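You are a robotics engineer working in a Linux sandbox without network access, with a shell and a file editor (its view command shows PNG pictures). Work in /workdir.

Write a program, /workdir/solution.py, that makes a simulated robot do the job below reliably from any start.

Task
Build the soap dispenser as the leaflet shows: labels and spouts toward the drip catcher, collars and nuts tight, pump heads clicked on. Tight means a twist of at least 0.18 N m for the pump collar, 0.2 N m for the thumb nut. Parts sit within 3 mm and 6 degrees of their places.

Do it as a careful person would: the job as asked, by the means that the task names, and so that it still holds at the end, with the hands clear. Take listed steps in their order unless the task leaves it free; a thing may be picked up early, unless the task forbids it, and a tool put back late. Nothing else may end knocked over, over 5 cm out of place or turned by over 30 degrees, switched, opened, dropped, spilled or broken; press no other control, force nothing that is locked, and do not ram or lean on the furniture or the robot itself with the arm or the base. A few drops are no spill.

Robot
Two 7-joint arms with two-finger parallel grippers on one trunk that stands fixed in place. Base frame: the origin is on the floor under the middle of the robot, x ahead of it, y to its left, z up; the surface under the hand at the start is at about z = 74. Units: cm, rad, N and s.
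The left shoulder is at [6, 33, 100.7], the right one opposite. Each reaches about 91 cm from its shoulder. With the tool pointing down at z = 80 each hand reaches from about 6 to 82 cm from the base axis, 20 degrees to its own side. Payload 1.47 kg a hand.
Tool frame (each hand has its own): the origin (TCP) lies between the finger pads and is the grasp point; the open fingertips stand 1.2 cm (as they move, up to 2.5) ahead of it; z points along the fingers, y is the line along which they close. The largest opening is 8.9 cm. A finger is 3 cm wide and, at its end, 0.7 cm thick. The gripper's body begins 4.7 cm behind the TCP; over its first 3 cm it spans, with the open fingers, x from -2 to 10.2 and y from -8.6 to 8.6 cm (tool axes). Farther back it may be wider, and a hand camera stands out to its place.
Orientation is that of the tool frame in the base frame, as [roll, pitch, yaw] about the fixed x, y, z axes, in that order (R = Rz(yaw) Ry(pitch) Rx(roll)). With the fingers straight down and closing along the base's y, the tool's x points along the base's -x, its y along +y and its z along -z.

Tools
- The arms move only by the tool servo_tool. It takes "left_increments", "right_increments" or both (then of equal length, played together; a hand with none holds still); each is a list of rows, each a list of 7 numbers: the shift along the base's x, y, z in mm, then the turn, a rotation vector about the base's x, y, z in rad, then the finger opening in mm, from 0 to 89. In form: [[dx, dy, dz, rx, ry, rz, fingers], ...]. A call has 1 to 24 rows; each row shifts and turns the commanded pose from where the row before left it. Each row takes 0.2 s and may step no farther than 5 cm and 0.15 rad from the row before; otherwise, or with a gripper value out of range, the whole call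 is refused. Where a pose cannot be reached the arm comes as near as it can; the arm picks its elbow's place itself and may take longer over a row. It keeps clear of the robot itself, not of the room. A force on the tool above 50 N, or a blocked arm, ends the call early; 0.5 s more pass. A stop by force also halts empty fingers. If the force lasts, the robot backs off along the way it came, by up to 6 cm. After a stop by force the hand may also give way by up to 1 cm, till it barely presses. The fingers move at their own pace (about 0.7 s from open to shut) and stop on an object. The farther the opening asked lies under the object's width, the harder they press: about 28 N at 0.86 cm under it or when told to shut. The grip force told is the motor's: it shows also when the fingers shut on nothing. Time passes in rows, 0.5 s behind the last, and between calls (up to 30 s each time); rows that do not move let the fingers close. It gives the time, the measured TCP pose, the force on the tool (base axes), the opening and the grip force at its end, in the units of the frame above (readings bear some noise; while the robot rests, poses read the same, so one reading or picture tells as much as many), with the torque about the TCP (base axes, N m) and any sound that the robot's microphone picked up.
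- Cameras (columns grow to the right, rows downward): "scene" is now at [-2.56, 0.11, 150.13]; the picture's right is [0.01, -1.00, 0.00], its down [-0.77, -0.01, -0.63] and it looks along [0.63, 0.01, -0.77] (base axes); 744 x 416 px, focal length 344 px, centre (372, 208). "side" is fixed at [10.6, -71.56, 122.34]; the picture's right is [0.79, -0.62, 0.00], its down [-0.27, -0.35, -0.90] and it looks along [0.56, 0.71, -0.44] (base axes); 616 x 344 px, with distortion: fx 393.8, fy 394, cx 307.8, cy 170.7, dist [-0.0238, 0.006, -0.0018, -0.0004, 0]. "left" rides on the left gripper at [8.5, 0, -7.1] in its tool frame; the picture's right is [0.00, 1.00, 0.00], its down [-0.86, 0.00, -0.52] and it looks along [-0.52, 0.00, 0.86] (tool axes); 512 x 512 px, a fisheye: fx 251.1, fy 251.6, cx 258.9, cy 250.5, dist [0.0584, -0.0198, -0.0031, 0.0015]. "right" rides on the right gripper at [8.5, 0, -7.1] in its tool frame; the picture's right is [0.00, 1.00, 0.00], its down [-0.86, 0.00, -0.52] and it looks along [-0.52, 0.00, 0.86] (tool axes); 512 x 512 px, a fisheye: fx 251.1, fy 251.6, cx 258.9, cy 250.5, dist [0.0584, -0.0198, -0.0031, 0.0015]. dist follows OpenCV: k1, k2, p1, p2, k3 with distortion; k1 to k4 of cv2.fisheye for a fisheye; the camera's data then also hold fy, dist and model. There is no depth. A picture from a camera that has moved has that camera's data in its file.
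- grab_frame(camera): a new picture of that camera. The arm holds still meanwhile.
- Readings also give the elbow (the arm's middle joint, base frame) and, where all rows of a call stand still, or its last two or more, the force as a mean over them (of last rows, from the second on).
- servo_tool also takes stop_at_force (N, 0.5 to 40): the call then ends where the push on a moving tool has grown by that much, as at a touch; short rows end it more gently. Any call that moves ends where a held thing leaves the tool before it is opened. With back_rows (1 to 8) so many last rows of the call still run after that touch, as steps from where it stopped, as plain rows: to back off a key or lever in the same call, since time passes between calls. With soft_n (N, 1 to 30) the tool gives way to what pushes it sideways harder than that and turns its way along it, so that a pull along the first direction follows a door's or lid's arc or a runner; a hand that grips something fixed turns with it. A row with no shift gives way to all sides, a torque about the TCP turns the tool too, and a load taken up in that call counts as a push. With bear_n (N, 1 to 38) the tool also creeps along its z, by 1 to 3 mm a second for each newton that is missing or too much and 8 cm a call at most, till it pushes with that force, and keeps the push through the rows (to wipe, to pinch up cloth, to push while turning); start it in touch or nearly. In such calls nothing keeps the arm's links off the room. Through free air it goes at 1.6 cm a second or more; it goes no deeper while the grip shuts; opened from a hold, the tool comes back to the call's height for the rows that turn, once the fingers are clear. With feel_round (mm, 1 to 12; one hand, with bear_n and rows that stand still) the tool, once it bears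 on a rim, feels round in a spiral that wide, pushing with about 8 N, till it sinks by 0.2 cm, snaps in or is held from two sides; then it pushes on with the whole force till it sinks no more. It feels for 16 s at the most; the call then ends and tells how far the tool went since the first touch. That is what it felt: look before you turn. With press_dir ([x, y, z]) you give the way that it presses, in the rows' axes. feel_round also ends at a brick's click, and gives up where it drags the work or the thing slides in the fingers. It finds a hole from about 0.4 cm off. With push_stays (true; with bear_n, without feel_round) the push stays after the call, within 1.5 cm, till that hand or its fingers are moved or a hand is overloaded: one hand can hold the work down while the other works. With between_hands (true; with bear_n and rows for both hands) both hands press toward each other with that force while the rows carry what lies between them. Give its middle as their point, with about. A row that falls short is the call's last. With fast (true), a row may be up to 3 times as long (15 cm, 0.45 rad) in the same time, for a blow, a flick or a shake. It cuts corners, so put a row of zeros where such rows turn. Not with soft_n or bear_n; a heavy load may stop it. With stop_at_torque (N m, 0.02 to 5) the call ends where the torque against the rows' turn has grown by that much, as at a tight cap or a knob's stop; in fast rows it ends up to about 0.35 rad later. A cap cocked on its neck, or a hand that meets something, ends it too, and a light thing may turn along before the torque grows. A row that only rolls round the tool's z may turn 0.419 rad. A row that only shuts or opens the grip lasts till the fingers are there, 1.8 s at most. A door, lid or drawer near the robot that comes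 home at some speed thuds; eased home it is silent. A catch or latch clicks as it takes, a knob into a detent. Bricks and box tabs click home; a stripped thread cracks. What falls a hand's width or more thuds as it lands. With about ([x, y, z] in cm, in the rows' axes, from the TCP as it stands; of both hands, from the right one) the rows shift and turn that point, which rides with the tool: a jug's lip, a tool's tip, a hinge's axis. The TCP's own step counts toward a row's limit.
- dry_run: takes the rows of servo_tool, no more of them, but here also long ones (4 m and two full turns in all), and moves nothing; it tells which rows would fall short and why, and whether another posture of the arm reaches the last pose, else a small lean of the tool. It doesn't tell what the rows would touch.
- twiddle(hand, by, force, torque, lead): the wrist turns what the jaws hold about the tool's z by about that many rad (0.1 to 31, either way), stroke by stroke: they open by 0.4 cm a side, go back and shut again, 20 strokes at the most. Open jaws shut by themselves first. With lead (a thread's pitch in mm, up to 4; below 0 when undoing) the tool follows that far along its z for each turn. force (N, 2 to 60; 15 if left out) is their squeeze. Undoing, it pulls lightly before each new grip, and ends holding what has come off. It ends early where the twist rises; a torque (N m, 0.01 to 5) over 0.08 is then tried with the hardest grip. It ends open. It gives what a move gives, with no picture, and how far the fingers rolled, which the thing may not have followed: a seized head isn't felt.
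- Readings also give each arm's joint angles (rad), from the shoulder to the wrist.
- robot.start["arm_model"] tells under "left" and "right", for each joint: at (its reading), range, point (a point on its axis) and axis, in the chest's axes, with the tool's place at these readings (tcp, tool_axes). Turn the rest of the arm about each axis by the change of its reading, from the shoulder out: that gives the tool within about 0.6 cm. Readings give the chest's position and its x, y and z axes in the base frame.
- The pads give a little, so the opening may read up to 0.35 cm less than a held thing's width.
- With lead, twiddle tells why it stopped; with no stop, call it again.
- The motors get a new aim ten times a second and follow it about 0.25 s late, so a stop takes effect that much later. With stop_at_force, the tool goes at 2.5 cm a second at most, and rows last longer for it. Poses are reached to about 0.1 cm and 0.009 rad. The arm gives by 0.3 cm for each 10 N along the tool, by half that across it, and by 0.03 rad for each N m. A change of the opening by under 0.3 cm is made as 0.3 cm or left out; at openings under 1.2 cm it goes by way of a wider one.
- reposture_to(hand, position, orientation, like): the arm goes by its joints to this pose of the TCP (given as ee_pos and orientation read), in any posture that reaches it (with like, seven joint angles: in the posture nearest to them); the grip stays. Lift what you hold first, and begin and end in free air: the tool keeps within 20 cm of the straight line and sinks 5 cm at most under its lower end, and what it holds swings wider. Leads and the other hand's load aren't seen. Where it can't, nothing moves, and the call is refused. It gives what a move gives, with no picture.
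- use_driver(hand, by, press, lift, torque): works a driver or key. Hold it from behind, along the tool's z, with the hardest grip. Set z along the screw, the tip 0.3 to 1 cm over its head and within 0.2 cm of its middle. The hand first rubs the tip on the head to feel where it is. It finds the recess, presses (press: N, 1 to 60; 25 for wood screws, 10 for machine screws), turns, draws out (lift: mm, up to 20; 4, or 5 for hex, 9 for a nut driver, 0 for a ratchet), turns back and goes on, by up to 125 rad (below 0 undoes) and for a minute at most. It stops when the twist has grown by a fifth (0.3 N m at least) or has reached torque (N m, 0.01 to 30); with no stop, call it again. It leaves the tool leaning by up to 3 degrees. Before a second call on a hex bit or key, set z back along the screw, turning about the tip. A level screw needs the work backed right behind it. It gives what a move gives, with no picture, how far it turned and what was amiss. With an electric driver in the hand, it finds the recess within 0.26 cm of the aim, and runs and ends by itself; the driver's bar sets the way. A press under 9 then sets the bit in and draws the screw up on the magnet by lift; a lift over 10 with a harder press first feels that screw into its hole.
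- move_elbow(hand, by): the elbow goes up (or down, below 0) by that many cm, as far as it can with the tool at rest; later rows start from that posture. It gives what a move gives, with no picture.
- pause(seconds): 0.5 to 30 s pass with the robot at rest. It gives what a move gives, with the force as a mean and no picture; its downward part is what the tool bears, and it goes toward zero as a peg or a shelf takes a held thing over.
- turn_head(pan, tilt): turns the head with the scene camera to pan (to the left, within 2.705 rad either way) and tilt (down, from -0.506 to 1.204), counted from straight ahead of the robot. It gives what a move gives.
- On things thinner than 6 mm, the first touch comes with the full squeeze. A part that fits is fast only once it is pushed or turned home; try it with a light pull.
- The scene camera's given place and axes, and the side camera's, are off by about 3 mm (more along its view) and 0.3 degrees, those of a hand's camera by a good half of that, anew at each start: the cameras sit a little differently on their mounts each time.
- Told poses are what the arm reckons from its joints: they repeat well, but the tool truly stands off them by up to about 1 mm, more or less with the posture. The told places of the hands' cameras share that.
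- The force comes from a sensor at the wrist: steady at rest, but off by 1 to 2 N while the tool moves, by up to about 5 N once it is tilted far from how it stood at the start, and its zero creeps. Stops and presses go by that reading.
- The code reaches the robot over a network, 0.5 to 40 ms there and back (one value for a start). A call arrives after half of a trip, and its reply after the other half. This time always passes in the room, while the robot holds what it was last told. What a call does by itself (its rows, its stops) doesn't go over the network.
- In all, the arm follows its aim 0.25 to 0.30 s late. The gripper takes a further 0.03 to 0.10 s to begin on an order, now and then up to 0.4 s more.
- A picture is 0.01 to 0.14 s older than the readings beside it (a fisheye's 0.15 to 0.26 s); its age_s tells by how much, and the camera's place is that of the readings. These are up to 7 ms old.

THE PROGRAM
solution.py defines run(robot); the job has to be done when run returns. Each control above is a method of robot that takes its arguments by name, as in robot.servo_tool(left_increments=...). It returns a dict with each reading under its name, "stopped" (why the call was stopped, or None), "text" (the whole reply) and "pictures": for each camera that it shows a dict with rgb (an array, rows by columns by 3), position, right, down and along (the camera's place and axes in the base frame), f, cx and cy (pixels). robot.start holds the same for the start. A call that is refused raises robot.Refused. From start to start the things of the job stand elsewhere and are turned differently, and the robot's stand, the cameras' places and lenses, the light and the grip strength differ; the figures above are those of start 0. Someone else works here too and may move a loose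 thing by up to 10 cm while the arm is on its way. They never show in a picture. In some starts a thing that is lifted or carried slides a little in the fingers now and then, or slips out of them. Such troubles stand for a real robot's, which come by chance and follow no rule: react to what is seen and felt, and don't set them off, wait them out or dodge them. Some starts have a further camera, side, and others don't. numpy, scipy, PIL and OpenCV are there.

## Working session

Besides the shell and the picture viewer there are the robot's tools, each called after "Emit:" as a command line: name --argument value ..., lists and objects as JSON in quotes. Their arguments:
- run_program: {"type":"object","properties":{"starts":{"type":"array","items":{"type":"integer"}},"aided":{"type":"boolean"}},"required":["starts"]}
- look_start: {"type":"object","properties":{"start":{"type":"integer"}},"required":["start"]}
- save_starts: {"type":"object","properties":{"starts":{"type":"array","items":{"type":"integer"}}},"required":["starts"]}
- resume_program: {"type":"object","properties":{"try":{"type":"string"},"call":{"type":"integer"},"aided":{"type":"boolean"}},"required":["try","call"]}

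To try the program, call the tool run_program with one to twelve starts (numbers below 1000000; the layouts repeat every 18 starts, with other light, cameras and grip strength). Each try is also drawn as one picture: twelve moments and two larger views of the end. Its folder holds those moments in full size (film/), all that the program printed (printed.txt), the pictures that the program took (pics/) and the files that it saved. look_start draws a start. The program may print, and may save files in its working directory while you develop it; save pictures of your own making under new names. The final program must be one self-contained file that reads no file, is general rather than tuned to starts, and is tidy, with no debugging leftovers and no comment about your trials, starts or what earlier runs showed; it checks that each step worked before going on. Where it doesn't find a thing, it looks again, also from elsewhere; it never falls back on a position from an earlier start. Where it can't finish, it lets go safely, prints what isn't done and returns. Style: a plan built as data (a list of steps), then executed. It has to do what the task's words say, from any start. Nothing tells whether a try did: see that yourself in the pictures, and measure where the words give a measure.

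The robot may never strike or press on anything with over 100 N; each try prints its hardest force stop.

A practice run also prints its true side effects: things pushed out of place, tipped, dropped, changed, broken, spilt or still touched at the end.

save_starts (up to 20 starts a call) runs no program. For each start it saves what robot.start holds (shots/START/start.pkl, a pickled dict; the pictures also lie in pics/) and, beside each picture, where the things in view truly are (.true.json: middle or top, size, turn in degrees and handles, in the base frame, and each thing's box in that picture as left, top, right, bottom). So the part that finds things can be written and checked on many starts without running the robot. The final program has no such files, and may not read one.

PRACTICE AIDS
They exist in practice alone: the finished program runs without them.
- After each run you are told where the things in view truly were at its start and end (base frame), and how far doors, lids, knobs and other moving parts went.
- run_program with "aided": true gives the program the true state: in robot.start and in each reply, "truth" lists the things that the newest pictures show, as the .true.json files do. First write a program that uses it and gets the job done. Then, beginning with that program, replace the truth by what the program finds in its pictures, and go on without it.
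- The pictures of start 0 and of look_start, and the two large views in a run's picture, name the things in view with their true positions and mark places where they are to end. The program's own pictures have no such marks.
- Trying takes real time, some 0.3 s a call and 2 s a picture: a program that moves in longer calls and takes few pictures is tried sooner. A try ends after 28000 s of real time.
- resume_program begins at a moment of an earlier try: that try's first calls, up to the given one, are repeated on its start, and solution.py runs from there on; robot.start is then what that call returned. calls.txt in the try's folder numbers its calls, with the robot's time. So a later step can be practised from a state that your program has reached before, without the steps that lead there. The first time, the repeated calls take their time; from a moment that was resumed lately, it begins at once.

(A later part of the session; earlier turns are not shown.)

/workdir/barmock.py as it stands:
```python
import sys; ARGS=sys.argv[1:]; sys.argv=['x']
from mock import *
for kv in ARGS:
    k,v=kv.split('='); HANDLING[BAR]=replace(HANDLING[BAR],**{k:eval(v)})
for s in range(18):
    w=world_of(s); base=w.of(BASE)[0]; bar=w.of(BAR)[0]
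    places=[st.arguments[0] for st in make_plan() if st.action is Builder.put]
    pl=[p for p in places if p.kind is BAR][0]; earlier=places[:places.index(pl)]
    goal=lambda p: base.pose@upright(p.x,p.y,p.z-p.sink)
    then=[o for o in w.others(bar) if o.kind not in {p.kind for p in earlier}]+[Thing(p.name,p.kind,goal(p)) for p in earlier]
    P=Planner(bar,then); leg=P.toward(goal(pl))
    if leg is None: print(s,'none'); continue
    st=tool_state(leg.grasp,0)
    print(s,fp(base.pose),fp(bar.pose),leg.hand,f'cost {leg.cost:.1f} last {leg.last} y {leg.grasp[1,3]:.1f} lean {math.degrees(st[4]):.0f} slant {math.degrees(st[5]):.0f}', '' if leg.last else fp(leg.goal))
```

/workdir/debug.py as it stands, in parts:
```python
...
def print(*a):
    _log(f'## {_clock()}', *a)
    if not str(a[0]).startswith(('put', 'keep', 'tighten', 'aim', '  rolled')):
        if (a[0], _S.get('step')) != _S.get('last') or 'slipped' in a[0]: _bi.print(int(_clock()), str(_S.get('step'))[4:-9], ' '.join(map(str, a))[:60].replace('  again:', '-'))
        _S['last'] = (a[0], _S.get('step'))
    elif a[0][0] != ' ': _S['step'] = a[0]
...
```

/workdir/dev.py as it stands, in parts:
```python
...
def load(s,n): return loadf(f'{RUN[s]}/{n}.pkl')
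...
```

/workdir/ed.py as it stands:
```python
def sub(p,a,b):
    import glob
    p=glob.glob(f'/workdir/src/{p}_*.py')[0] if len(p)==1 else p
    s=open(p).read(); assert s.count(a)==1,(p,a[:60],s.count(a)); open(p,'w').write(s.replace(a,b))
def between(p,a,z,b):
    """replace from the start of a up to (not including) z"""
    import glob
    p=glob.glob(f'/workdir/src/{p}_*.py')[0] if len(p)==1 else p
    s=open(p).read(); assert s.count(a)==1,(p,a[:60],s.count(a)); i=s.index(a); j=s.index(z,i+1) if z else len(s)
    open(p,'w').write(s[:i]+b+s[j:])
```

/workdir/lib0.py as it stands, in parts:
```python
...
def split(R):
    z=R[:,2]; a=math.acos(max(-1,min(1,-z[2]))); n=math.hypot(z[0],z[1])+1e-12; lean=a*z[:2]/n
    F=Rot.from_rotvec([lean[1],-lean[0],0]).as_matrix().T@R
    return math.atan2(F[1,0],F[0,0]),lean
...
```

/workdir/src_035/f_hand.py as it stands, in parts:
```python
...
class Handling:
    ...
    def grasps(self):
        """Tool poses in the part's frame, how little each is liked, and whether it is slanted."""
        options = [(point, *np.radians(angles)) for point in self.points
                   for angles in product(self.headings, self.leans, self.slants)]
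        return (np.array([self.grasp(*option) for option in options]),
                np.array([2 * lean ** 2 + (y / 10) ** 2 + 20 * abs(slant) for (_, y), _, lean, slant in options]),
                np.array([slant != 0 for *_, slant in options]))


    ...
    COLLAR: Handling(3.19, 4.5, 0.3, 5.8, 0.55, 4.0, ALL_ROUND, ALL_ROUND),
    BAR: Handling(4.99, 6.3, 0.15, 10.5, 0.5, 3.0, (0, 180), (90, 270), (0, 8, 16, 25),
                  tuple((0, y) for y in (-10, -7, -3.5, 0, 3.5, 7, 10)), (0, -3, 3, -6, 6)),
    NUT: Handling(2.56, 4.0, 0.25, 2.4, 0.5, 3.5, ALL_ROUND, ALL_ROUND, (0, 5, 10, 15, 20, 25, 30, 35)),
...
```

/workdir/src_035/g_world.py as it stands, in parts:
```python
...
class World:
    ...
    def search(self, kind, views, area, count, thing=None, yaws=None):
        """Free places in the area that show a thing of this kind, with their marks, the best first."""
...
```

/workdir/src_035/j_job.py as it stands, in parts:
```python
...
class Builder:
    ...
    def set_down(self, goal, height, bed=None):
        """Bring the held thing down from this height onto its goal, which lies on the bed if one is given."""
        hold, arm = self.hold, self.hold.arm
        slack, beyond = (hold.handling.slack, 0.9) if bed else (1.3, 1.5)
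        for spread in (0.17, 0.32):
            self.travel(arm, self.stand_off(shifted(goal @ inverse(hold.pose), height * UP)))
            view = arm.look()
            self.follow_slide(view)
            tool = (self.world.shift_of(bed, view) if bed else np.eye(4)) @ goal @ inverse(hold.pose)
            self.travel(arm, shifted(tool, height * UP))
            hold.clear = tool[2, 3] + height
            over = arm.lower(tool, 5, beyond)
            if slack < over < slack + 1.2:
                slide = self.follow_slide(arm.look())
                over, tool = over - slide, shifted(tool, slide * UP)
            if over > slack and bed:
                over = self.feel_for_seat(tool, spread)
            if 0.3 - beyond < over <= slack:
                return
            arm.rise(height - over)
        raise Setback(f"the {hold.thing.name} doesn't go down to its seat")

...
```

```bash
cd /workdir; cat dev.py | head -30; sed -n '/def bar_kind/,/^def /p' src/d_parts.py; ls -d runs/* 2>/dev/null | tail -3; cat lg.sh
```

```text
import glob,pickle,os,sys,time
exec(''.join(open(f).read() for f in sorted(glob.glob('/workdir/src/[a-k]_*.py'))))
np.set_printoptions(precision=3,suppress=True,linewidth=200)
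RUN={int(d.split('start')[1]):d for d in glob.glob('/workdir/runs/01[12]_start*')}
def loadf(f):
    d=pickle.load(open(f,'rb')); s=d['state']; p=d['pic']
    if p.get('model')!='fisheye': v=View(p); v.hand='scene'
    else:
        h=min(('left','right'),key=lambda h:np.linalg.norm(np.array(p['position'])-s[h+'_ee_pos']))
        v=View(p,frame(s[h+'_ee_pos'],Rotation.from_euler('xyz',s[h+'_orientation']).as_matrix()),s[h+'_grip_width']); v.hand=h
    v.truth=d.get('truth'); v.name=os.path.basename(f)[:-4]
    return v
def load(s,n): return loadf(f'{RUN[s]}/{n}.pkl')
def truth(s): return pickle.load(open(RUN[s]+'/all_truth.pkl','rb'))
def tile(ims,cols,out):
    h=max(i.shape[0] for i in ims); w=max(i.shape[1] for i in ims)
    W=np.zeros(((len(ims)+cols-1)//cols*h,cols*w,3),np.uint8)
    for k,i in enumerate(ims): W[k//cols*h:k//cols*h+i.shape[0],k%cols*w:k%cols*w+i.shape[1]]=i
    cv2.imwrite(out,W)
def draw(v,shape,pose,size=380,text='',gain=1,pad=10):
    E=shape.edges(apply(inverse(pose),v.eye)); uv=v.project(apply(pose,E[:,:3]))
    c=(uv.min(0)+uv.max(0))/2; half=(uv.max(0)-uv.min(0)).max()/2+pad; sc=size/2/half
    M=np.array([[sc,0,size/2-sc*c[0]],[0,sc,size/2-sc*c[1]]])
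    im=np.ascontiguousarray(np.clip(cv2.warpAffine(v.rgb*gain,M,(size,size),flags=cv2.INTER_CUBIC),0,255).astype(np.uint8)[:,:,::-1])
    for p,ok in zip(uv,v.sample(v.clear,uv)): cv2.circle(im,tuple(((M@[*p,1])*16).astype(int)),20,(0,0,255) if ok>.99 else (255,0,0),-1,cv2.LINE_AA,4)
    cv2.putText(im,text or v.name,(3,14),0,0.5,(0,255,255),1)
    return im
CAL=pickle.load(open('/workdir/cal.pkl','rb')) if os.path.exists('/workdir/cal.pkl') else {}
def cv(s,n):
    v=load(s,n); return v.remount(CAL[s][v.hand])
def bar_kind():
    plate = block(2.5, 14.0, 0, 0.9)
    holes = [cylinder(1.76, 0, 0, 0, k * PITCH) for k in (-1, 0, 1)]
    holes += [cylinder(0.34, 0, 0, 0, y) for y in (-POST_Y, POST_Y)]
    shape = Shape((plate,), (plate.rim(0.9), plate.rim(0), *(hole.rim(0.9) for hole in holes)))
    return Kind(shape, GREY, spots(0.9, *(block(1.6, 0.8, 0, 0, 0, y) for y in (-10.5, -3.5, 3.5, 10.5))),
                spots(0.9, block(3.4, 14.9, 0, 0)), math.pi)


def catcher_kind():
runs/035_start121
runs/035_start122
runs/035_start123
#!/bin/bash
# lg.sh run start t0 t1 [width] : compact log between two robot times (J=1 keeps the joints)
R='s/ j [-0-9.,]* e [0-9]*//'; [ -n "$J" ] && R='s/XX//'
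awk -v a=$3 -v b=$4 '{ if ($1 ~ /^\[/ && $2 ~ /^[0-9.]+$/) t=$2; if (t>=a && t<=b) print }' runs/$(printf %03d $1)_start$2/log.txt | sed -e 's/ servo / /' -e "$R" -e 's/stopped in row/row/; s/ (\(left\|right\) hand)//; s/^\[[0-9]*\] look/  look/; s/^\[[0-9]*\] //' | cut -c1-${5:-170}
```

```bash
cd /workdir; cat > bargrips.py <<'E'
import glob,re,pickle,numpy as np,math,os
rows=[]
for d in sorted(glob.glob('runs/0[1-3]*_start*')):
    f=d+'/log.txt'
    if not os.path.exists(f): continue
    L=open(f).read().split('\n'); v=None; prev=None
    for i,l in enumerate(L):
        m=re.search(r'look (v\d+)',l)
        if m: v=m.group(1)
        if l.startswith('   held lock bar'):
            t=re.search(r'TRUE.* t([-\d.]+)',l)
            try: h=pickle.load(open(f'{d}/{v}.pkl','rb'))['hold']
            except Exception as e: continue
            if not h: continue
            g=np.linalg.inv(h[1]); lean=math.degrees(math.acos(min(1,-g[2,2])))
            key=(d,round(g[1,3]))
            if key!=prev: rows.append((round(abs(g[1,3])/3.4)*3.4,round(lean),float(t.group(1)) if t else -1,d[5:]))
            prev=key
from collections import defaultdict
D=defaultdict(list)
for y,lean,t,d in rows: D[y].append((lean,t,d))
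for y in sorted(D):
    print(y,len(D[y]),' '.join(f'{l}:{t:g}'+(f'[{d}]' if t>2 else '') for l,t,d in D[y]))
E
python bargrips.py
```

```text
0.0 41 0:0 0:0 0:0 0:0 0:0 0:0 0:0 0:0 8:0 0:0 0:0 0:0 0:1 0:0 8:178[025_start17] 0:0 0:1 0:180[025_start6] 0:1 0:0 0:0 0:0 0:0 6:0 0:0 0:0 0:0 0:0 6:0 0:0 0:0 0:0 3:5[034_start15] 0:0 0:0 0:0 0:0 0:0 0:0 8:0 8:0
3.4 12 25:0 0:178[024_start5] 16:180[024_start9] 26:4[025_start1] 16:180[025_start17] 26:0 8:180[032_start104] 5:11[034_start0] 19:3[034_start12] 8:0 16:0 16:0
6.8 11 8:0 8:0 8:0 8:0 8:0 8:0 8:0 8:0 8:0 8:0 8:5[032_start12]
10.2 9 8:0 8:0 8:0 8:1 6:1 8:0 16:0 2:14[034_start7] 16:93[035_start115]
```

```bash
cd /workdir; grep -n "lock bar" runs/035_start115/log.txt | cut -c1-200 | head -30; awk '/put the lock bar/{f=1} f{print; n++} n>32{exit}' runs/035_start115/log.txt | sed -e 's/ j [-0-9.,]* e [0-9]*//' | cut -c1-170
```

```text
40:   discover lock bar True 5.0s (63.88,26.22,74.00 y2.3 t0.0)
52:## 77.6 keep the lock bar in reach
53:   plan lock bar 0.0s 2.2 l True (70.00,-5.00,84.55 y-0.2 t0.0) [-88.  16.   0.] -90
441:## 779.6 put the lock bar in place
442:   plan lock bar 0.0s 2.2 l True (70.00,-5.00,84.55 y-0.2 t0.0) [-88.  16.   0.] -90
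446:   pin lock bar True m0.96 s0.85 (63.91,26.14,74.00 y2.2 t0.0) TRUE [64.0, 26.1] z[74.0, 74.9] y2.0 t0
452:   pin lock bar True m0.80 s0.62 (63.90,26.14,74.00 y2.2 t0.0) TRUE [64.0, 26.1] z[74.0, 74.9] y2.0 t0
455:   pin lock bar True m0.80 s0.60 (63.90,26.15,74.00 y2.2 t0.0) TRUE [64.0, 26.1] z[74.0, 74.9] y2.0 t0
460:   held lock bar  (69.58,-2.35,96.28 y-0.4 t0.9) TRUE [68.8, 9.4] z[74.0, 102.3] y-118.0 t93
492:   held lock bar  (69.99,-2.00,95.04 y-0.6 t0.0) TRUE [70.0, 11.6] z[74.2, 101.6] y-177.0 t104
521:## 863.1   again: the lock bar doesn't go down to its seat
526:   held lock bar  (63.75,29.16,80.91 y2.3 t0.4) TRUE [63.0, 49.8] z[74.0, 86.3] y-178.0 t156
539:## 891.4   again: the lock bar didn't stay where it was put
546:   refind lock bar True  2s (63.05,47.48,74.00 y2.3 t0.0) TRUE [63.1, 47.4] z[74.0, 74.9] y-178.0 t180
547:   plan lock bar 0.0s 2.4 l True (70.00,-5.00,84.55 y-0.2 t0.0) [-88.  16.   0.] -90
550:   pin lock bar True m0.96 s0.85 (62.97,47.42,74.00 y2.2 t0.0) TRUE [63.1, 47.4] z[74.0, 74.9] y-178.0 t180
556:   pin lock bar True m0.84 s0.62 (62.98,47.39,74.00 y2.3 t0.0) TRUE [63.1, 47.4] z[74.0, 74.9] y-178.0 t180
559:   pin lock bar True m0.80 s0.60 (62.98,47.40,74.00 y2.4 t0.0) TRUE [63.0, 47.4] z[74.0, 74.9] y-177.0 t180
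565:   held lock bar  (69.65,-2.08,96.03 y-0.4 t0.7) TRUE [69.5, 9.5] z[74.0, 102.1] y33.0 t88
597:   held lock bar  (70.06,-2.00,95.09 y-0.2 t0.4) TRUE [70.2, 11.6] z[74.3, 101.6] y-1.0 t74
626:## 982.3   again: the lock bar doesn't go down to its seat
632:   held lock bar  (62.79,50.52,81.00 y2.0 t0.2) TRUE [62.3, 65.4] z[61.6, 87.3] y1.0 t65
640:   held lock bar  (62.92,50.41,81.02 y2.5 t0.3) TRUE [62.2, 68.4] z[67.7, 86.1] y2.0 t39
645:## 1006.1   again: the lock bar doesn't go down to its seat
650:   held lock bar  (62.88,50.41,81.07 y2.2 t0.3) TRUE [62.3, 68.3] z[67.5, 86.1] y2.0 t40
658:   held lock bar  (62.92,50.44,81.09 y2.5 t0.2) TRUE [62.3, 65.4] z[61.2, 87.4] y2.0 t67
663:## 1025.3   again: the lock bar doesn't go down to its seat
668:   held lock bar  (62.89,50.46,81.10 y2.3 t0.2) TRUE [62.2, 68.9] z[67.7, 86.4] y2.0 t40
676:   held lock bar  (62.83,50.36,81.06 y2.1 t0.4) TRUE [62.2, 68.9] z[67.7, 86.3] y2.0 t40
681:## 1044.5   again: the lock bar doesn't go down to its seat
## 779.6 put the lock bar in place
   plan lock bar 0.0s 2.2 l True (70.00,-5.00,84.55 y-0.2 t0.0) [-88.  16.   0.] -90
[260] 784.5 r servo n21  p 41.95,-46,105.98 a 0.1,14.7,0 F -0.3,0.4,0 w 4.93
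[261] 789.9 l servo n24  p 63.55,36.36,83.73 a -88.1,15.9,-0 F 0,-0.2,0.3 w 6.32
[262] look v080 left
   pin lock bar True m0.96 s0.85 (63.91,26.14,74.00 y2.2 t0.0) TRUE [64.0, 26.1] z[74.0, 74.9] y2.0 t0
[263] 791.5 l servo n5  p 63.55,36.23,82.73 a -88.1,15.9,-0.1 F 0.2,-0.1,0.5 w 6.32
[264] 796.9 l servo n24 stop=6 p 63.54,36.17,76.85 a -87.6,16,-0.1 F 0.2,0.2,0.6 w 6.32
[265] 797.9 l servo n2 stop=6 p 63.54,36.21,76.76 a -87.6,16,-0.1 F 0.2,0.1,0.4 w 6.32
   lower over 0.02 goal [63.53 36.22 76.74]
[266] look v081 left
   pin lock bar True m0.80 s0.62 (63.90,26.14,74.00 y2.2 t0.0) TRUE [64.0, 26.1] z[74.0, 74.9] y2.0 t0
[267] 799.5 l servo n3  p 63.53,36.21,76.76 a -87.6,16,-0.1 F -0.5,-0.2,1 w 4.99
[268] look v082 left
   pin lock bar True m0.80 s0.60 (63.90,26.15,74.00 y2.2 t0.0) TRUE [64.0, 26.1] z[74.0, 74.9] y2.0 t0
[269] 801.9 l servo n9  p 63.6,36.23,83.74 a -87.6,16,-0.1 F 0,0.2,-1.2 w 4.99
[270] 806.7 l servo n21  p 69.72,7.72,99.02 a -90.2,16.1,-1 F -3.7,-0.1,14.9 w 5.28
[271] look v083 left
   sinking BAR -0.08
   held lock bar  (69.58,-2.35,96.28 y-0.4 t0.9) TRUE [68.8, 9.4] z[74.0, 102.3] y-118.0 t93
[272] 809.2 l servo n8  p 70.15,4.93,98.08 a -90,16,0.6 F -0.7,-2.5,15.7 w 4.99
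[273] 810.4 l servo n24 stop=5 p 70.19,4.72,97.77 a -90.2,16.3,1 F 0.3,0.1,-1.9 w 4.99 stopped in row 3 (left hand): TOUCH
   lower over 10.46 goal [70.02  5.06 87.31]
[274] 811.8 l servo n4 stop=5 p 70.28,5.11,98.45 a -90,16,0.1 F 0,0.1,-1.9 w 4.99
[275] 813.2 l servo n24 stop=5 p 70.23,5.1,97.71 a -90,16,0.1 F 0.2,0.3,-1.3 w 4.99 stopped in row 4 (left hand): TOUCH
   lower over 10.40 goal [70.19  5.06 87.31]
[276] 814.6 l servo n4 stop=5 p 69.91,5.06,98.28 a -90,16,0.1 F 0.3,0,-2 w 4.99
[277] 815.9 l servo n24 stop=5 p 69.85,5.06,97.7 a -90,16,0 F -0.1,0.1,-1.6 w 4.99 stopped in row 4 (left hand): TOUCH
   lower over 10.39 goal [69.85  5.06 87.31]
[278] 817.3 l servo n4 stop=5 p 70.1,5.22,98.27 a -89.9,15.6,-0.5 F -0.1,0.1,-2.3 w 4.99
[279] 818.6 l servo n24 stop=5 p 70.02,5.22,97.66 a -89.8,15.5,-0.5 F 0.1,-0.2,-1.3 w 4.99 stopped in row 4 (left hand): TOUCH
   lower over 10.35 goal [70.02  5.23 87.31]
[280] 820.0 l servo n4 stop=5 p 70.03,4.9,98.25 a -90.5,16.2,-0.1 F 0,0.2,-1.7 w 4.99
```

```bash
cd /workdir; python barmock.py "points=tuple((0,y) for y in (-3.5,0,3.5))" 2>&1 | tail -20; echo; python barmock.py "points=tuple((0,y) for y in (-5,-2.5,0,2.5,5))" "leans=(0,8,14,20,25)" | sed -n '1p;2p;8p;10p;13p;17p;18p'; echo;  python barmock.py "points=((0,0),)" "leans=(0,8,14,20,25)" | sed -n '1p;2p;8p;10p;13p;17p;18p'
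```

```text
0 (70,-0 y0) (59,32 y0) left cost 1.8 last True y 3.6 lean 16 slant 0 
1 (65,-10 y0) (77,-3 y-14) right cost 8.1 last False y 3.3 lean 25 slant -6 (45,18 y0)
2 (65,0 y-0) (58,30 y31) left cost 0.7 last True y 0.0 lean 8 slant 0 
3 (65,5 y-0) (58,38 y3) left cost 0.7 last True y 0.0 lean 0 slant 0 
4 (65,-5 y-0) (50,41 y149) left cost 1.5 last True y 3.5 lean 8 slant 0 
5 (65,10 y0) (63,42 y-17) left cost 1.1 last True y 0.0 lean 0 slant 0 
6 (65,-10 y0) (49,-5 y3) right cost 0.5 last True y 0.0 lean 0 slant 0 
7 (70,-5 y-0) (64,26 y2) left cost 2.9 last True y 3.7 lean 25 slant 0 
8 (65,10 y-0) (60,51 y-13) left cost 1.2 last True y 0.0 lean 0 slant 0 
9 (70,0 y0) (62,36 y-2) left cost 1.8 last True y 3.6 lean 16 slant 0 
10 (65,5 y-0) (64,40 y-4) left cost 0.8 last True y 0.0 lean 0 slant 0 
11 (65,10 y-0) (65,58 y-97) left cost 0.6 last True y 0.0 lean 0 slant 0 
12 (70,-0 y0) (63,39 y-172) left cost 1.7 last True y -3.6 lean 16 slant -0 
13 (65,5 y0) (64,36 y-2) left cost 0.7 last True y 0.0 lean 0 slant 0 
14 (65,0 y-0) (44,38 y108) left cost 0.8 last True y 0.0 lean 8 slant 0 
15 (65,-0 y-0) (48,21 y-13) right cost 0.5 last True y -0.0 lean 8 slant -0 
16 (65,5 y0) (78,22 y-5) left cost 5.3 last False y 0.0 lean 0 slant 6 (60,33 y90)
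17 (70,0 y0) (66,31 y18) left cost 1.6 last True y 3.6 lean 16 slant 0 

0 (70,-0 y0) (59,32 y0) left cost 1.7 last True y 5.1 lean 14 slant 0 
1 (65,-10 y0) (77,-3 y-14) right cost 3.5 last True y -2.6 lean 20 slant -0 
7 (70,-5 y-0) (64,26 y2) left cost 2.5 last True y 5.1 lean 20 slant 0 
9 (70,0 y0) (62,36 y-2) left cost 1.7 last True y 5.1 lean 14 slant 0 
12 (70,-0 y0) (63,39 y-172) left cost 1.7 last True y -5.1 lean 14 slant -0 
16 (65,5 y0) (78,22 y-5) left cost 5.3 last False y 0.0 lean 0 slant 6 (60,33 y90)
17 (70,0 y0) (66,31 y18) left cost 1.5 last True y 5.1 lean 14 slant 0 

0 (70,-0 y0) (59,32 y0) left cost 2.2 last True y 0.1 lean 20 slant 0 
1 none
7 (70,-5 y-0) (64,26 y2) left cost 3.5 last False y 0.0 lean 0 slant 0 (55,23 y120)
9 (70,0 y0) (62,36 y-2) left cost 2.2 last True y 0.1 lean 20 slant 0 
12 (70,-0 y0) (63,39 y-172) left cost 2.2 last True y -0.1 lean 20 slant -0 
16 (65,5 y0) (78,22 y-5) left cost 5.3 last False y 0.0 lean 0 slant 6 (60,33 y90)
17 (70,0 y0) (66,31 y18) left cost 2.0 last True y 0.1 lean 20 slant 0 
```

```bash
cd /workdir; cat > e1.py <<'E'
from ed import *
sub('f','''(0, 180), (90, 270), (0, 8, 16, 25),
                  tuple((0, y) for y in (-10, -7, -3.5, 0, 3.5, 7, 10)), (0, -3, 3, -6, 6)),''','''(0, 180), (90, 270), (0, 8, 14, 20, 25),
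                  tuple((0, y) for y in (-5, -2.5, 0, 2.5, 5)), (0, -3, 3, -6, 6)),''')
sub('f','(y / 10) ** 2','(y / 4) ** 2')
sub('j','''            if over > slack and bed:''','''            if slack < over < height - 0.3 and bed:''')
E
python e1.py; python barmock.py; grep -h -B1 -A3 "lower over" runs/03[25]_start*/log.txt | grep "lower over" | awk '$3>0.95{print $3}' | sort -n | uniq -c | awk '{printf "%s×%s ",$2,$1}'
```

```text
0 (70,-0 y0) (59,32 y0) left cost 2.1 last True y 2.6 lean 14 slant 0 
1 (65,-10 y0) (77,-3 y-14) right cost 3.9 last True y -2.6 lean 20 slant -0 
2 (65,0 y-0) (58,30 y31) left cost 0.7 last True y 0.0 lean 8 slant 0 
3 (65,5 y-0) (58,38 y3) left cost 0.7 last True y 0.0 lean 0 slant 0 
4 (65,-5 y-0) (50,41 y149) left cost 1.6 last True y 2.5 lean 8 slant 0 
5 (65,10 y0) (63,42 y-17) left cost 1.1 last True y 0.0 lean 0 slant 0 
6 (65,-10 y0) (49,-5 y3) right cost 0.5 last True y 0.0 lean 0 slant 0 
7 (70,-5 y-0) (64,26 y2) left cost 3.3 last True y 2.7 lean 25 slant 0 
8 (65,10 y-0) (60,51 y-13) left cost 1.2 last True y 0.0 lean 0 slant 0 
9 (70,0 y0) (62,36 y-2) left cost 2.1 last True y 2.6 lean 14 slant 0 
10 (65,5 y-0) (64,40 y-4) left cost 0.8 last True y 0.0 lean 0 slant 0 
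11 (65,10 y-0) (65,58 y-97) left cost 0.6 last True y 0.0 lean 0 slant 0 
12 (70,-0 y0) (63,39 y-172) left cost 2.1 last True y -2.6 lean 20 slant -0 
13 (65,5 y0) (64,36 y-2) left cost 0.7 last True y 0.0 lean 0 slant 0 
14 (65,0 y-0) (44,38 y108) left cost 0.8 last True y 0.0 lean 8 slant 0 
15 (65,-0 y-0) (48,21 y-13) right cost 0.5 last True y -0.0 lean 8 slant -0 
16 (65,5 y0) (78,22 y-5) left cost 5.3 last False y 0.0 lean 0 slant 6 (60,33 y90)
17 (70,0 y0) (66,31 y18) left cost 1.9 last True y 2.6 lean 14 slant 0 
1.03×1 1.04×2 1.65×2 1.68×2 1.69×1 1.71×1 1.72×1 1.73×2 1.74×1 1.75×3 1.76×1 1.77×2 1.78×2 1.79×6 1.81×5 1.82×1 1.85×1 1.87×1 1.88×1 1.89×2 1.92×1 1.94×1 1.95×1 1.97×4 1.98×1 1.99×5 2.00×4 2.01×9 2.02×5 2.03×3 2.04×6 2.05×3 2.06×2 2.07×3 2.08×3 2.09×1 3.11×1 3.22×1 3.32×1 3.33×1 3.37×1 3.40×2 3.42×1 3.43×2 3.46×2 3.47×1 3.49×3 3.51×1 3.52×2 3.54×2 3.55×2 3.57×1 3.59×1 3.61×1 3.99×1 4.04×2 9.83×1 9.86×1 9.91×1 9.93×1 10.03×1 10.04×1 10.06×1 10.09×1 10.16×1 10.17×1 10.19×2 10.20×2 10.22×4 10.24×1 10.26×1 10.27×3 10.28×1 10.31×2 10.32×1 10.33×1 10.35×1 10.36×1 10.37×1 10.39×3 10.40×1 10.46×1 
```

```bash
cd /workdir; for s in 108 116 118; do r=35; [ $s = 108 ] && r=32; echo == $s; grep -n "again" runs/0${r}_start$s/log.txt | cut -c1-120; done
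```

```text
== 108
204:## 274.1   again: the conditioner doesn't go down to its seat
410:[249] 533.8 r servo n3 bear=8 feel=3 p 69.82,6.96,88.67 a 29.7,15.4,0.1 F 0.7,0.4,0.1 w 3.2 j 0.5,0.9,0.1,1,-0.1,1,0
459:[277] 657.3 r servo n3 bear=8 feel=3 p 70.1,-0.02,88.66 a 29.8,10.3,0.5 F 0.1,0.1,1.2 w 3.2 j 0.4,0.8,0.1,1.1,-0.1,1
511:[309] 787.0 r servo n3 bear=8 feel=3 p 70.09,-6.92,88.54 a 29.7,4.9,0.1 F -0.3,-0.4,1 w 3.2 j 0.3,0.8,0.1,1.1,-0.1,1
== 116
179:## 267.6   again: the shampoo doesn't go down to its seat
530:[323] 857.4 r servo n3 bear=8 feel=3 p 64.95,3.11,88.55 a 30.2,4.6,0.1 F 0,0,0.6 w 3.19 j 0.5,0.8,0.1,1.1,-0.1,1.1,0
568:## 958.5   again: it slipped out of the fingers
== 118
216:## 310.8   again: the conditioner doesn't go down to its seat
219:## 314.9   again: it slipped out of the fingers
279:## 385.2   again: it slipped out of the fingers
488:[300] 720.2 r servo n3 bear=8 feel=3 p 64.98,5.04,88.52 a 30,5.1,0 F 0.2,-0.5,1.1 w 3.29 j 0.2,1,0.7,1,-0.6,1.2,0.3 
```

```bash
cd /workdir; f(){ sed -n "$3,$4p" runs/0$1_start$2/log.txt | sed -e 's/ servo / /' -e 's/ j [-0-9.,]* e [0-9]*//' -e 's/stopped in row/row/; s/ (\(left\|right\) hand)//' | cut -c1-150; }; f 32 108 152 166; echo ...; f 32 108 198 222; echo ======; f 35 116 128 143; echo ...; f 35 116 175 196; echo =====; f 35 118 165 180;  echo ...; f 35 118 212 221
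```

```text
   lower over 2.01 goal [69.81 -0.01 87.37]
[92] 214.1 l n4 stop=5 p 70.02,0.17,89.97 a -70.2,7.9,-0 F -0.4,0,-2.5 w 2.48
[93] 216.7 l n24 stop=5 p 69.98,0.14,89.16 a -70,7.8,-0.1 F -0.4,0.1,-2.6 w 2.48 row 10: TOUCH
   lower over 1.79 goal [69.98  0.16 87.37]
[94] 218.0 l n4 stop=5 p 70.02,-0.12,89.82 a -70,8.4,0.3 F -0.1,-0.2,-2.9 w 2.48
[95] 220.1 l n23 stop=5 p 69.98,-0.07,89.39 a -70,8.6,0.3 F 0.1,-0.1,-2.2 w 2.48 row 8: TOUCH
   lower over 2.02 goal [69.98 -0.18 87.37]
[96] 221.5 l n4 stop=5 p 70.09,-0.03,89.94 a -70,7.9,0 F -0.3,-0.3,-2.6 w 2.48
[97] 223.8 l n24 stop=5 p 70.08,0.05,89.26 a -70,7.9,-0.1 F -0.3,0.3,-3.1 w 2.48 row 9: TOUCH
   lower over 1.89 goal [70.1   0.11 87.37]
[98] 225.2 l n4 stop=5 p 69.9,-0.14,89.89 a -70,8,0 F -0.5,-0.5,-3.1 w 2.48
[99] 227.3 l n24 stop=5 p 69.97,-0.15,89.29 a -70,7.9,0 F -0.4,0.5,-1.9 w 2.48 row 8: TOUCH
   lower over 1.92 goal [69.86 -0.13 87.37]
[100] 228.7 l n4 stop=5 p 69.75,0.09,89.9 a -70,8.1,0.4 F -0.3,0,-3.3 w 2.48
[101] 230.9 l n24 stop=5 p 69.83,0.08,89.26 a -70,8.1,0.4 F -0.4,-0.3,-3 w 2.48 row 9: TOUCH
...
[122] 268.8 l n24 stop=5 p 69.7,0.19,89.38 a -70.1,7.9,-0.2 F -0.5,-0.1,-1.9 w 2.48 row 9: TOUCH
   lower over 2.01 goal [69.75  0.22 87.37]
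[123] 270.2 l n4 stop=5 p 70.17,-0.26,89.92 a -70.2,8.1,0.4 F -0.9,0.2,-2.5 w 2.48
[124] 272.6 l n24 stop=5 p 70.27,-0.23,89.41 a -70.1,8.1,0.4 F -0.7,0,-1.9 w 2.48 row 9: TOUCH
   lower over 2.04 goal [70.21 -0.24 87.37]
[125] 274.1 l n5  p 70.24,-0.24,90.91 a -70.2,8.1,0.4 F -0.8,0,-3 w 2.48
## 274.1   again: the conditioner doesn't go down to its seat
[126] 275.1 l n2 stop=8 p 70.28,-0.33,91.37 a -70.2,8.1,0.4 F -0.2,-0.3,-3.3 w 2.48
[127] 280.8 l n24  p 60.08,17.79,93.2 a 59.5,8.1,0 F -0.4,0,-2.8 w 2.48
[128] 283.5 l n11  p 70.02,19.3,93.14 a 70.8,8,-0 F -0.8,-0.2,-2.4 w 2.48
[129] look v030 left
   sinking CONDITIONER -0.02
   held conditioner  (70.03,19.36,80.97 y140.6 t0.1) TRUE [70.1, 19.4] z[80.9, 92.0] y139.0 t0
[130] 285.9 l n9  p 71.25,22.6,93.2 a 70.8,8.1,-0 F -0.6,0.1,-2.7 w 2.48
[131] 291.2 l n24 stop=5 p 71.3,22.62,86.67 a 70.8,8,-0 F -0.3,-0.1,-2.3 w 2.48
[132] 293.1 l n14 stop=5 p 71.24,22.58,86.18 a 70.8,8,-0 F -0.8,0,-1.9 w 2.48 row 7: TOUCH
   lower over 0.01 goal [71.27 22.57 86.17]
[133] 294.5 l n3  p 71.24,22.58,86.18 a 70.8,8,-0 F -0.6,0.1,-0.3 w 4.45
[134] 297.0 l n10  p 71.26,22.6,93.2 a 70.8,8,-0 F -0.5,-0.2,-0.4 w 4.45
[135] look v031 left
   confirm conditioner m0.80 s1.00 (71.26,22.64,74.00 y140.4 t0.0) -> (71.22,22.65,74.00 y139.9 t0.0) TRUE [71.3, 22.7] z[74.0, 85.0] y139.0 t0
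   base m0.57 s0.34 (69.77,-0.09,74.00 y-0.5 t0.0)
   plan conditioner 0.0s 1.9 l True (69.96,-0.00,75.20 y-0.1 t0.0) [40. 16.  0.] -100
[136] 300.2 l n13  p 71.09,22.6,93.32 a 39.8,16,0.3 F -1,-0.1,-0.2 w 4.45
[137] look v032 left
======
[78] 208.9 l n4 stop=5 p 65.02,16.77,89.82 a 40,-0.2,0.2 F -0.3,0.3,-2 w 2.48
[79] 211.2 l n24 stop=5 p 65.1,16.82,89.18 a 40.1,-0.2,0.2 F -0.2,0.3,-1.3 w 2.48 row 8: TOUCH
   lower over 2.01 goal [65.07 16.77 87.17]
[80] 212.6 l n4 stop=5 p 65.08,17.03,89.82 a 40.1,-0.1,-0.5 F -0.2,0.2,-1.7 w 2.48
[81] 214.8 l n24 stop=5 p 65.14,17.04,89.21 a 40.1,-0.1,-0.5 F -0.3,0.3,-1.5 w 2.48 row 9: TOUCH
   lower over 2.04 goal [65.19 17.06 87.17]
[82] 216.3 l n4 stop=5 p 65,16.78,89.81 a 40.6,-0.3,0.4 F -0.2,0.5,-1.9 w 2.48
[83] 218.6 l n24 stop=5 p 64.95,16.84,89.16 a 40.5,-0.3,0.5 F 0.1,0.3,-0.9 w 2.48 row 9: TOUCH
   lower over 1.99 goal [64.95 16.82 87.17]
[84] 220.1 l n4 stop=5 p 64.94,17.02,89.77 a 40.1,-0.3,-0.2 F -0.1,0.1,-1.9 w 2.48
[85] 222.3 l n24 stop=5 p 64.94,17.02,89.2 a 40,-0.2,-0.2 F 0.2,0.5,-1.5 w 2.48 row 9: TOUCH
   lower over 2.03 goal [64.95 17.06 87.17]
[86] 223.8 l n4 stop=5 p 65.2,16.82,89.79 a 40.5,-0.4,-0.1 F -0.2,0.6,-1.9 w 2.48
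[87] 226.0 l n24 stop=5 p 65.24,16.87,89.18 a 40.5,-0.3,-0.2 F -0.1,0.6,-0.8 w 2.48 row 9: TOUCH
   lower over 2.01 goal [65.19 16.82 87.17]
[88] 227.6 l n5  p 65.15,16.79,90.73 a 40.5,-0.4,-0.1 F -0.5,0.4,-2 w 2.48
...
[108] 263.9 l n4 stop=5 p 65.23,16.69,89.73 a 40.2,-0,0.1 F -0.2,0.4,-1.7 w 2.48
[109] 266.0 l n23 stop=5 p 65.31,16.7,89.27 a 40.2,0,-0 F -0.3,0.7,-0.8 w 2.48 row 8: TOUCH
   lower over 1.82 goal [65.31 16.71 87.45]
[110] 267.6 l n5  p 65.24,16.72,90.98 a 40.2,-0,0.1 F -0.4,0.5,-1.9 w 2.48
## 267.6   again: the shampoo doesn't go down to its seat
[111] 268.6 l n2 stop=8 p 65.34,16.74,91.56 a 40.2,-0,0.1 F -0.3,0.6,-1.7 w 2.48
[112] 274.3 l n24  p 64.05,43.17,93.28 a -82.6,-0.7,0.2 F 0,0.7,-1.5 w 2.48
[113] 276.9 l n10  p 74.31,43.92,93.24 a -86.2,-0.7,0.2 F -0.3,0.7,-1.6 w 2.48
[114] look v027 left
   sinking SHAMPOO -0.04
   held shampoo  (74.39,43.99,80.99 y-126.4 t0.5) TRUE [74.3, 44.2] z[81.0, 92.5] y-122.0 t5
[115] 278.8 l n6  p 74.45,40.36,93.26 a -86.7,-0.2,0.1 F -0.1,0.6,-1.9 w 2.48
[116] 284.2 l n24 stop=5 p 74.51,40.39,86.73 a -86.7,-0.2,0.1 F -0.2,0.3,-1.8 w 2.48
[117] 286.2 l n14 stop=5 p 74.51,40.42,86.21 a -86.7,-0.1,0.1 F -0.2,0.5,-1 w 2.44 row 7: TOUCH
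   lower over -0.04 goal [74.49 40.36 86.25]
[118] 287.6 l n3  p 74.51,40.41,86.2 a -86.7,-0.2,0.1 F -0.3,0.4,0.7 w 4.43
[119] 290.1 l n10  p 74.5,40.39,93.19 a -86.7,-0.2,0.1 F -0.5,0.4,0.8 w 4.43
[120] look v028 left
   confirm shampoo m0.77 s1.00 (74.54,40.31,74.00 y-126.7 t0.0) -> (74.56,40.66,74.00 y-122.3 t0.0) TRUE [74.5, 40.7] z[74.0, 85.0] y-122.0 t0
   base m0.29 s0.09 (65.09,10.15,74.00 y-0.2 t0.0)
   plan shampoo 0.0s 1.3 l True (65.00,17.08,75.20 y0.1 t0.0) [-112.   -0.    0.] 10
[121] 293.1 l n11  p 74.48,40.63,93.01 a -111.9,-0.2,0.1 F -0.3,0.4,0.7 w 4.43
=====
[101] 249.6 l n4 stop=5 p 64.97,5.17,89.87 a 9.8,0.3,0.1 F -0.2,-0.4,-3 w 2.45
[102] 252.0 l n24 stop=5 p 65.02,5.16,89.26 a 9.8,0.3,0.1 F 0.1,-0.4,-1.8 w 2.45 row 9: TOUCH
   lower over 2.04 goal [65.02  5.26 87.22]
[103] 253.4 l n4 stop=5 p 65.03,4.98,89.81 a 9.8,0.3,0.1 F -0.1,-0.5,-3 w 2.45
[104] 255.7 l n24 stop=5 p 65.04,4.99,89.23 a 9.7,0.3,0.1 F 0.2,-0.3,-2.2 w 2.45 row 9: TOUCH
   lower over 2.01 goal [65.02  4.92 87.22]
[105] 257.1 l n4 stop=5 p 65.13,5.2,89.81 a 9.7,-0.3,-0.3 F -0.3,-0.5,-3 w 2.45
[106] 259.3 l n24 stop=5 p 65.07,5.13,89.28 a 9.7,-0.3,-0.3 F -0.2,-0.8,-2.1 w 2.45 row 8: TOUCH
   lower over 2.06 goal [65.14  5.21 87.22]
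[107] 260.7 l n4 stop=5 p 64.94,5.07,89.85 a 9.7,0.1,0.2 F -0.2,-0.5,-3 w 2.45
[108] 263.1 l n24 stop=5 p 64.97,5.05,89.24 a 9.7,0.2,0.3 F 0.1,-0.5,-2.2 w 2.45 row 9: TOUCH
   lower over 2.02 goal [64.9   4.97 87.22]
[109] 264.4 l n4 stop=5 p 64.84,5.15,89.81 a 9.7,0.1,0.2 F -0.1,-0.4,-2.9 w 2.45
[110] 266.7 l n24 stop=5 p 64.92,5.11,89.22 a 9.7,0.2,0.4 F 0.2,-0.5,-2.1 w 2.45 row 9: TOUCH
   lower over 2.00 goal [64.9   5.21 87.22]
[111] 268.1 l n4 stop=5 p 65.08,5.03,89.87 a 10,0,-0.4 F -0.1,-0.4,-3.1 w 2.45
...
[132] 307.0 l n4 stop=5 p 65.23,4.87,89.91 a 10,0,-0.4 F -0.2,-0.4,-2.8 w 2.45
[133] 309.2 l n24 stop=5 p 65.29,4.86,89.29 a 9.9,0.1,-0.4 F -0.1,-0.5,-1.9 w 2.45 row 9: TOUCH
   lower over 2.07 goal [65.24  4.85 87.22]
[134] 310.8 l n5  p 65.28,4.87,90.85 a 10,0,-0.4 F -0.2,-0.4,-2.8 w 2.45
## 310.8   again: the conditioner doesn't go down to its seat
[135] 311.7 l n2 stop=8 p 65.27,4.89,91.3 a 9.9,0.1,-0.4 F -0.2,-0.4,-2.8 w 2.45
[136] 314.9 l n24  p 47.96,16.41,92.95 a -32.8,0.2,-0.2 F -0.3,-0.5,-0.1 w 0.0 row 13: the held thing left the tool
## 314.9   again: it slipped out of the fingers
[137] 316.2 l n3  p 47.97,16.4,92.97 a -32.8,0.2,-0.2 F -0.2,-0.4,-0.1 w 1.47
[138] 319.2 l n12  p 48.87,18.1,96.36 a -19.2,20.6,-0.1 F 0.1,0.2,1.3 w 1.47
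```

```bash
cd /workdir; f(){ sed -n "$3,$4p" runs/0$1_start$2/log.txt | sed -e 's/ servo / /' -e 's/ j [-0-9.,]* e [0-9]*//' -e 's/stopped in row/row/; s/ (\(left\|right\) hand)//' | cut -c1-150 | grep -v "n4 stop\|n2[34] stop=5 .*row [89]:"; }; f 32 108 126 146; echo ...; f 32 108 168 178; echo ======; f 35 116 100 120; echo ...; f 35 116 143 152; echo =====; f 35 118 140 163
```

```text
[74] 181.3 l n22  p 71.21,22.47,93.17 a 69.6,8.1,-0 F -0.1,-0.2,-0.2 w 4.35
[75] look v025 left
   pin conditioner True m0.76 s1.00 (71.22,22.63,74.00 y140.4 t0.0) TRUE [71.3, 22.7] z[74.0, 85.0] y139.0 t0
[76] 182.9 l n5  p 71.27,22.6,92.17 a 70.6,8.1,0.1 F 0.1,-0.1,0 w 4.35
[77] 188.3 l n24 stop=6 p 71.26,22.56,86.32 a 70.6,8.1,0.1 F 0,0.3,0.2 w 4.35
[78] 189.2 l n2 stop=6 p 71.26,22.57,86.17 a 70.6,8.1,0.1 F 0.1,0.1,0.2 w 4.35
   lower over -0.00 goal [71.2  22.57 86.17]
[79] look v026 left
   pin conditioner True m0.74 s0.88 (71.22,22.64,74.00 y140.4 t0.0) TRUE [71.3, 22.7] z[74.0, 85.0] y139.0 t0
[80] 190.6 l n3  p 71.27,22.57,86.17 a 70.5,8,0.1 F 0.7,0.1,0.2 w 2.48
[81] look v027 left
   pin conditioner True m0.69 s0.71 (71.26,22.64,74.00 y140.4 t0.0) TRUE [71.3, 22.7] z[74.0, 85.0] y139.0 t0
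[82] 193.0 l n9  p 71.23,22.54,93.16 a 70.5,8,0.1 F -0.5,-0.1,-2.7 w 2.48
[83] 198.4 l n24  p 60.03,1.93,93.19 a -59.1,8,0.1 F -0.2,0.5,-2.7 w 2.48
[84] 201.1 l n11  p 69.97,0.14,90.97 a -70.1,7.9,-0 F -0.5,-0.1,-2.9 w 2.48
[85] look v028 left
   sinking CONDITIONER 0.09
   held conditioner  (69.99,0.11,78.80 y-0.3 t0.2) TRUE [70.0, 0.1] z[78.8, 89.8] y-1.0 t0
[86] 202.8 l n5  p 69.96,0.03,91 a -70.1,7.9,-0 F -0.3,-0.1,-2.7 w 2.48
[87] 205.6 l n24 stop=5 p 70,0.03,89.12 a -70.1,7.9,-0 F -0.6,0.1,-3.2 w 2.48 row 12: TOUCH
   lower over 1.75 goal [69.98 -0.01 87.37]
...
   lower over 2.02 goal [70.1  -0.13 87.37]
[104] 236.0 l n5  p 70.05,-0.09,90.92 a -70,7.9,-0 F -0.4,-0.1,-3.1 w 2.48
[105] 238.1 l n8  p 69.89,0.04,90.99 a -70,7.9,-0 F 0.2,0,-2.8 w 2.48
[106] look v029 left
   sinking CONDITIONER 0.10
   held conditioner  (69.91,0.01,78.82 y-0.2 t0.2) TRUE [69.9, -0.1] z[78.8, 89.8] y-1.0 t1
[107] 240.4 l n8  p 69.98,-0.07,90.99 a -70,7.9,-0 F -0.3,0,-2.5 w 2.48
[108] 243.0 l n24 stop=5 p 69.96,-0.04,89.36 a -70,8.1,0.1 F -0.6,0.2,-2.4 w 2.48 row 11: TOUCH
   lower over 1.99 goal [69.98 -0.01 87.37]
======
   pin shampoo True m0.75 s1.00 (74.49,40.29,74.00 y-126.7 t0.0) TRUE [74.4, 40.3] z[74.0, 85.0] y-127.0 t0
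[60] 172.7 l n5  p 74.47,40.32,91.98 a -86.6,-0.1,-0.1 F -0.2,0,0.7 w 4.41
[61] 178.1 l n24 stop=6 p 74.5,40.35,86.15 a -86.6,-0.1,-0.1 F 0.1,0.1,0.7 w 4.41
[62] 179.0 l n2 stop=6 p 74.48,40.35,85.96 a -86.6,-0.1,-0.1 F -0.1,0.2,0.9 w 4.41
   lower over -0.03 goal [74.49 40.29 85.99]
[63] look v022 left
   pin shampoo True m0.76 s0.90 (74.49,40.29,74.00 y-126.7 t0.0) TRUE [74.4, 40.3] z[74.0, 85.0] y-127.0 t0
[64] 180.5 l n3  p 74.49,40.36,85.97 a -86.5,-0.2,0 F -0.3,0.1,0.8 w 2.48
[65] look v023 left
   pin shampoo True m0.78 s0.74 (74.54,40.31,74.00 y-126.7 t0.0) TRUE [74.5, 40.3] z[74.0, 85.0] y-127.0 t0
[66] 183.0 l n9  p 74.53,40.34,92.94 a -86.5,-0.1,-0.1 F -0.1,0.2,-2 w 2.48
[67] 188.5 l n24  p 50.14,13.25,93.03 a 36.6,-0.1,0.2 F -0.6,0.7,-2.3 w 2.48
[68] 191.1 l n10  p 59.73,12.45,90.78 a 40.2,-0.1,0.1 F -0.3,0.2,-1.9 w 2.48
[69] look v024 left
   sinking SHAMPOO 0.12
   held shampoo  (59.74,12.54,78.81 y0.0 t0.1) TRUE [59.7, 12.6] z[78.7, 89.8] y4.0 t0
[70] 193.9 l n10  p 65.11,16.91,90.78 a 40.2,-0.1,0.2 F -0.4,0.2,-1.8 w 2.48
[71] 196.4 l n24 stop=5 p 65.15,16.93,89.22 a 40.2,-0.1,0.1 F -0.1,0.2,-1 w 2.48 row 10: TOUCH
   lower over 2.05 goal [65.07 16.94 87.17]
...
[88] 227.6 l n5  p 65.15,16.79,90.73 a 40.5,-0.4,-0.1 F -0.5,0.4,-2 w 2.48
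[89] 230.2 l n10  p 59.67,12.53,90.78 a 40.2,-0.1,0.3 F -0.3,0.3,-1.7 w 2.48
[90] look v025 left
   sinking SHAMPOO 0.28
   held shampoo SLID (59.65,12.65,78.53 y0.0 t0.3) TRUE [59.6, 12.6] z[78.6, 89.9] y4.0 t2
[91] 233.0 l n10  p 65.08,16.9,91.02 a 40.2,-0.1,0.3 F -0.4,0.2,-1.6 w 2.48
[92] 236.2 l n24 stop=5 p 65.14,16.94,89.13 a 40.2,-0,0.3 F -0.5,0.5,-0.5 w 2.48 row 13: TOUCH
   lower over 1.68 goal [65.09 16.93 87.45]
[93] look v026 left
   sinking SHAMPOO -0.04
=====
[85] look v028 left
   pin conditioner True m0.90 s1.00 (38.55,24.65,74.00 y-99.5 t0.0) TRUE [38.5, 24.7] z[74.0, 85.0] y-100.0 t0
[86] 220.6 l n5  p 38.57,24.67,91.98 a -89.6,0.1,0 F -0.3,-0.3,-0.3 w 4.44
[87] 225.9 l n24 stop=6 p 38.57,24.62,86.13 a -89.6,0.1,0 F -0.2,-0.3,-0.4 w 4.44
[88] 226.8 l n2 stop=6 p 38.59,24.63,86.02 a -89.6,0.1,0 F -0.1,-0.3,-0.3 w 4.44
   lower over 0.03 goal [38.55 24.65 85.99]
[89] look v029 left
   pin conditioner True m0.76 s0.88 (38.51,24.61,74.00 y-99.5 t0.0) TRUE [38.5, 24.7] z[74.0, 85.0] y-100.0 t0
[90] 228.5 l n3  p 38.57,24.63,86.02 a -89.6,0.1,0 F -0.9,-0.4,-0.2 w 2.48
[91] look v030 left
   pin conditioner True m0.81 s0.71 (38.53,24.61,74.00 y-99.4 t0.0) TRUE [38.5, 24.7] z[74.0, 85.0] y-100.0 t0
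[92] 230.9 l n9  p 38.56,24.63,92.96 a -89.6,0.1,0 F -0.1,-0.3,-3.1 w 2.45
[93] 235.7 l n21  p 58.09,3.94,90.86 a 9.7,0,-0 F -0.1,-0.3,-3.1 w 2.45
[94] look v031 left
   sinking CONDITIONER 0.05
   held conditioner  (58.09,3.88,78.84 y-0.2 t0.1) TRUE [58.0, 3.9] z[78.7, 89.8] y4.0 t0
[95] 238.4 l n10  p 64.99,5.12,90.76 a 9.7,0,-0 F -0.3,-0.4,-3.1 w 2.45
[96] 241.1 l n24 stop=5 p 65.08,5.05,89.19 a 9.7,0,-0.1 F 0.1,-0.8,-2.1 w 2.45 row 11: TOUCH
   lower over 1.97 goal [65.02  5.09 87.22]
   lower over 2.05 goal [65.19  5.09 87.22]
```

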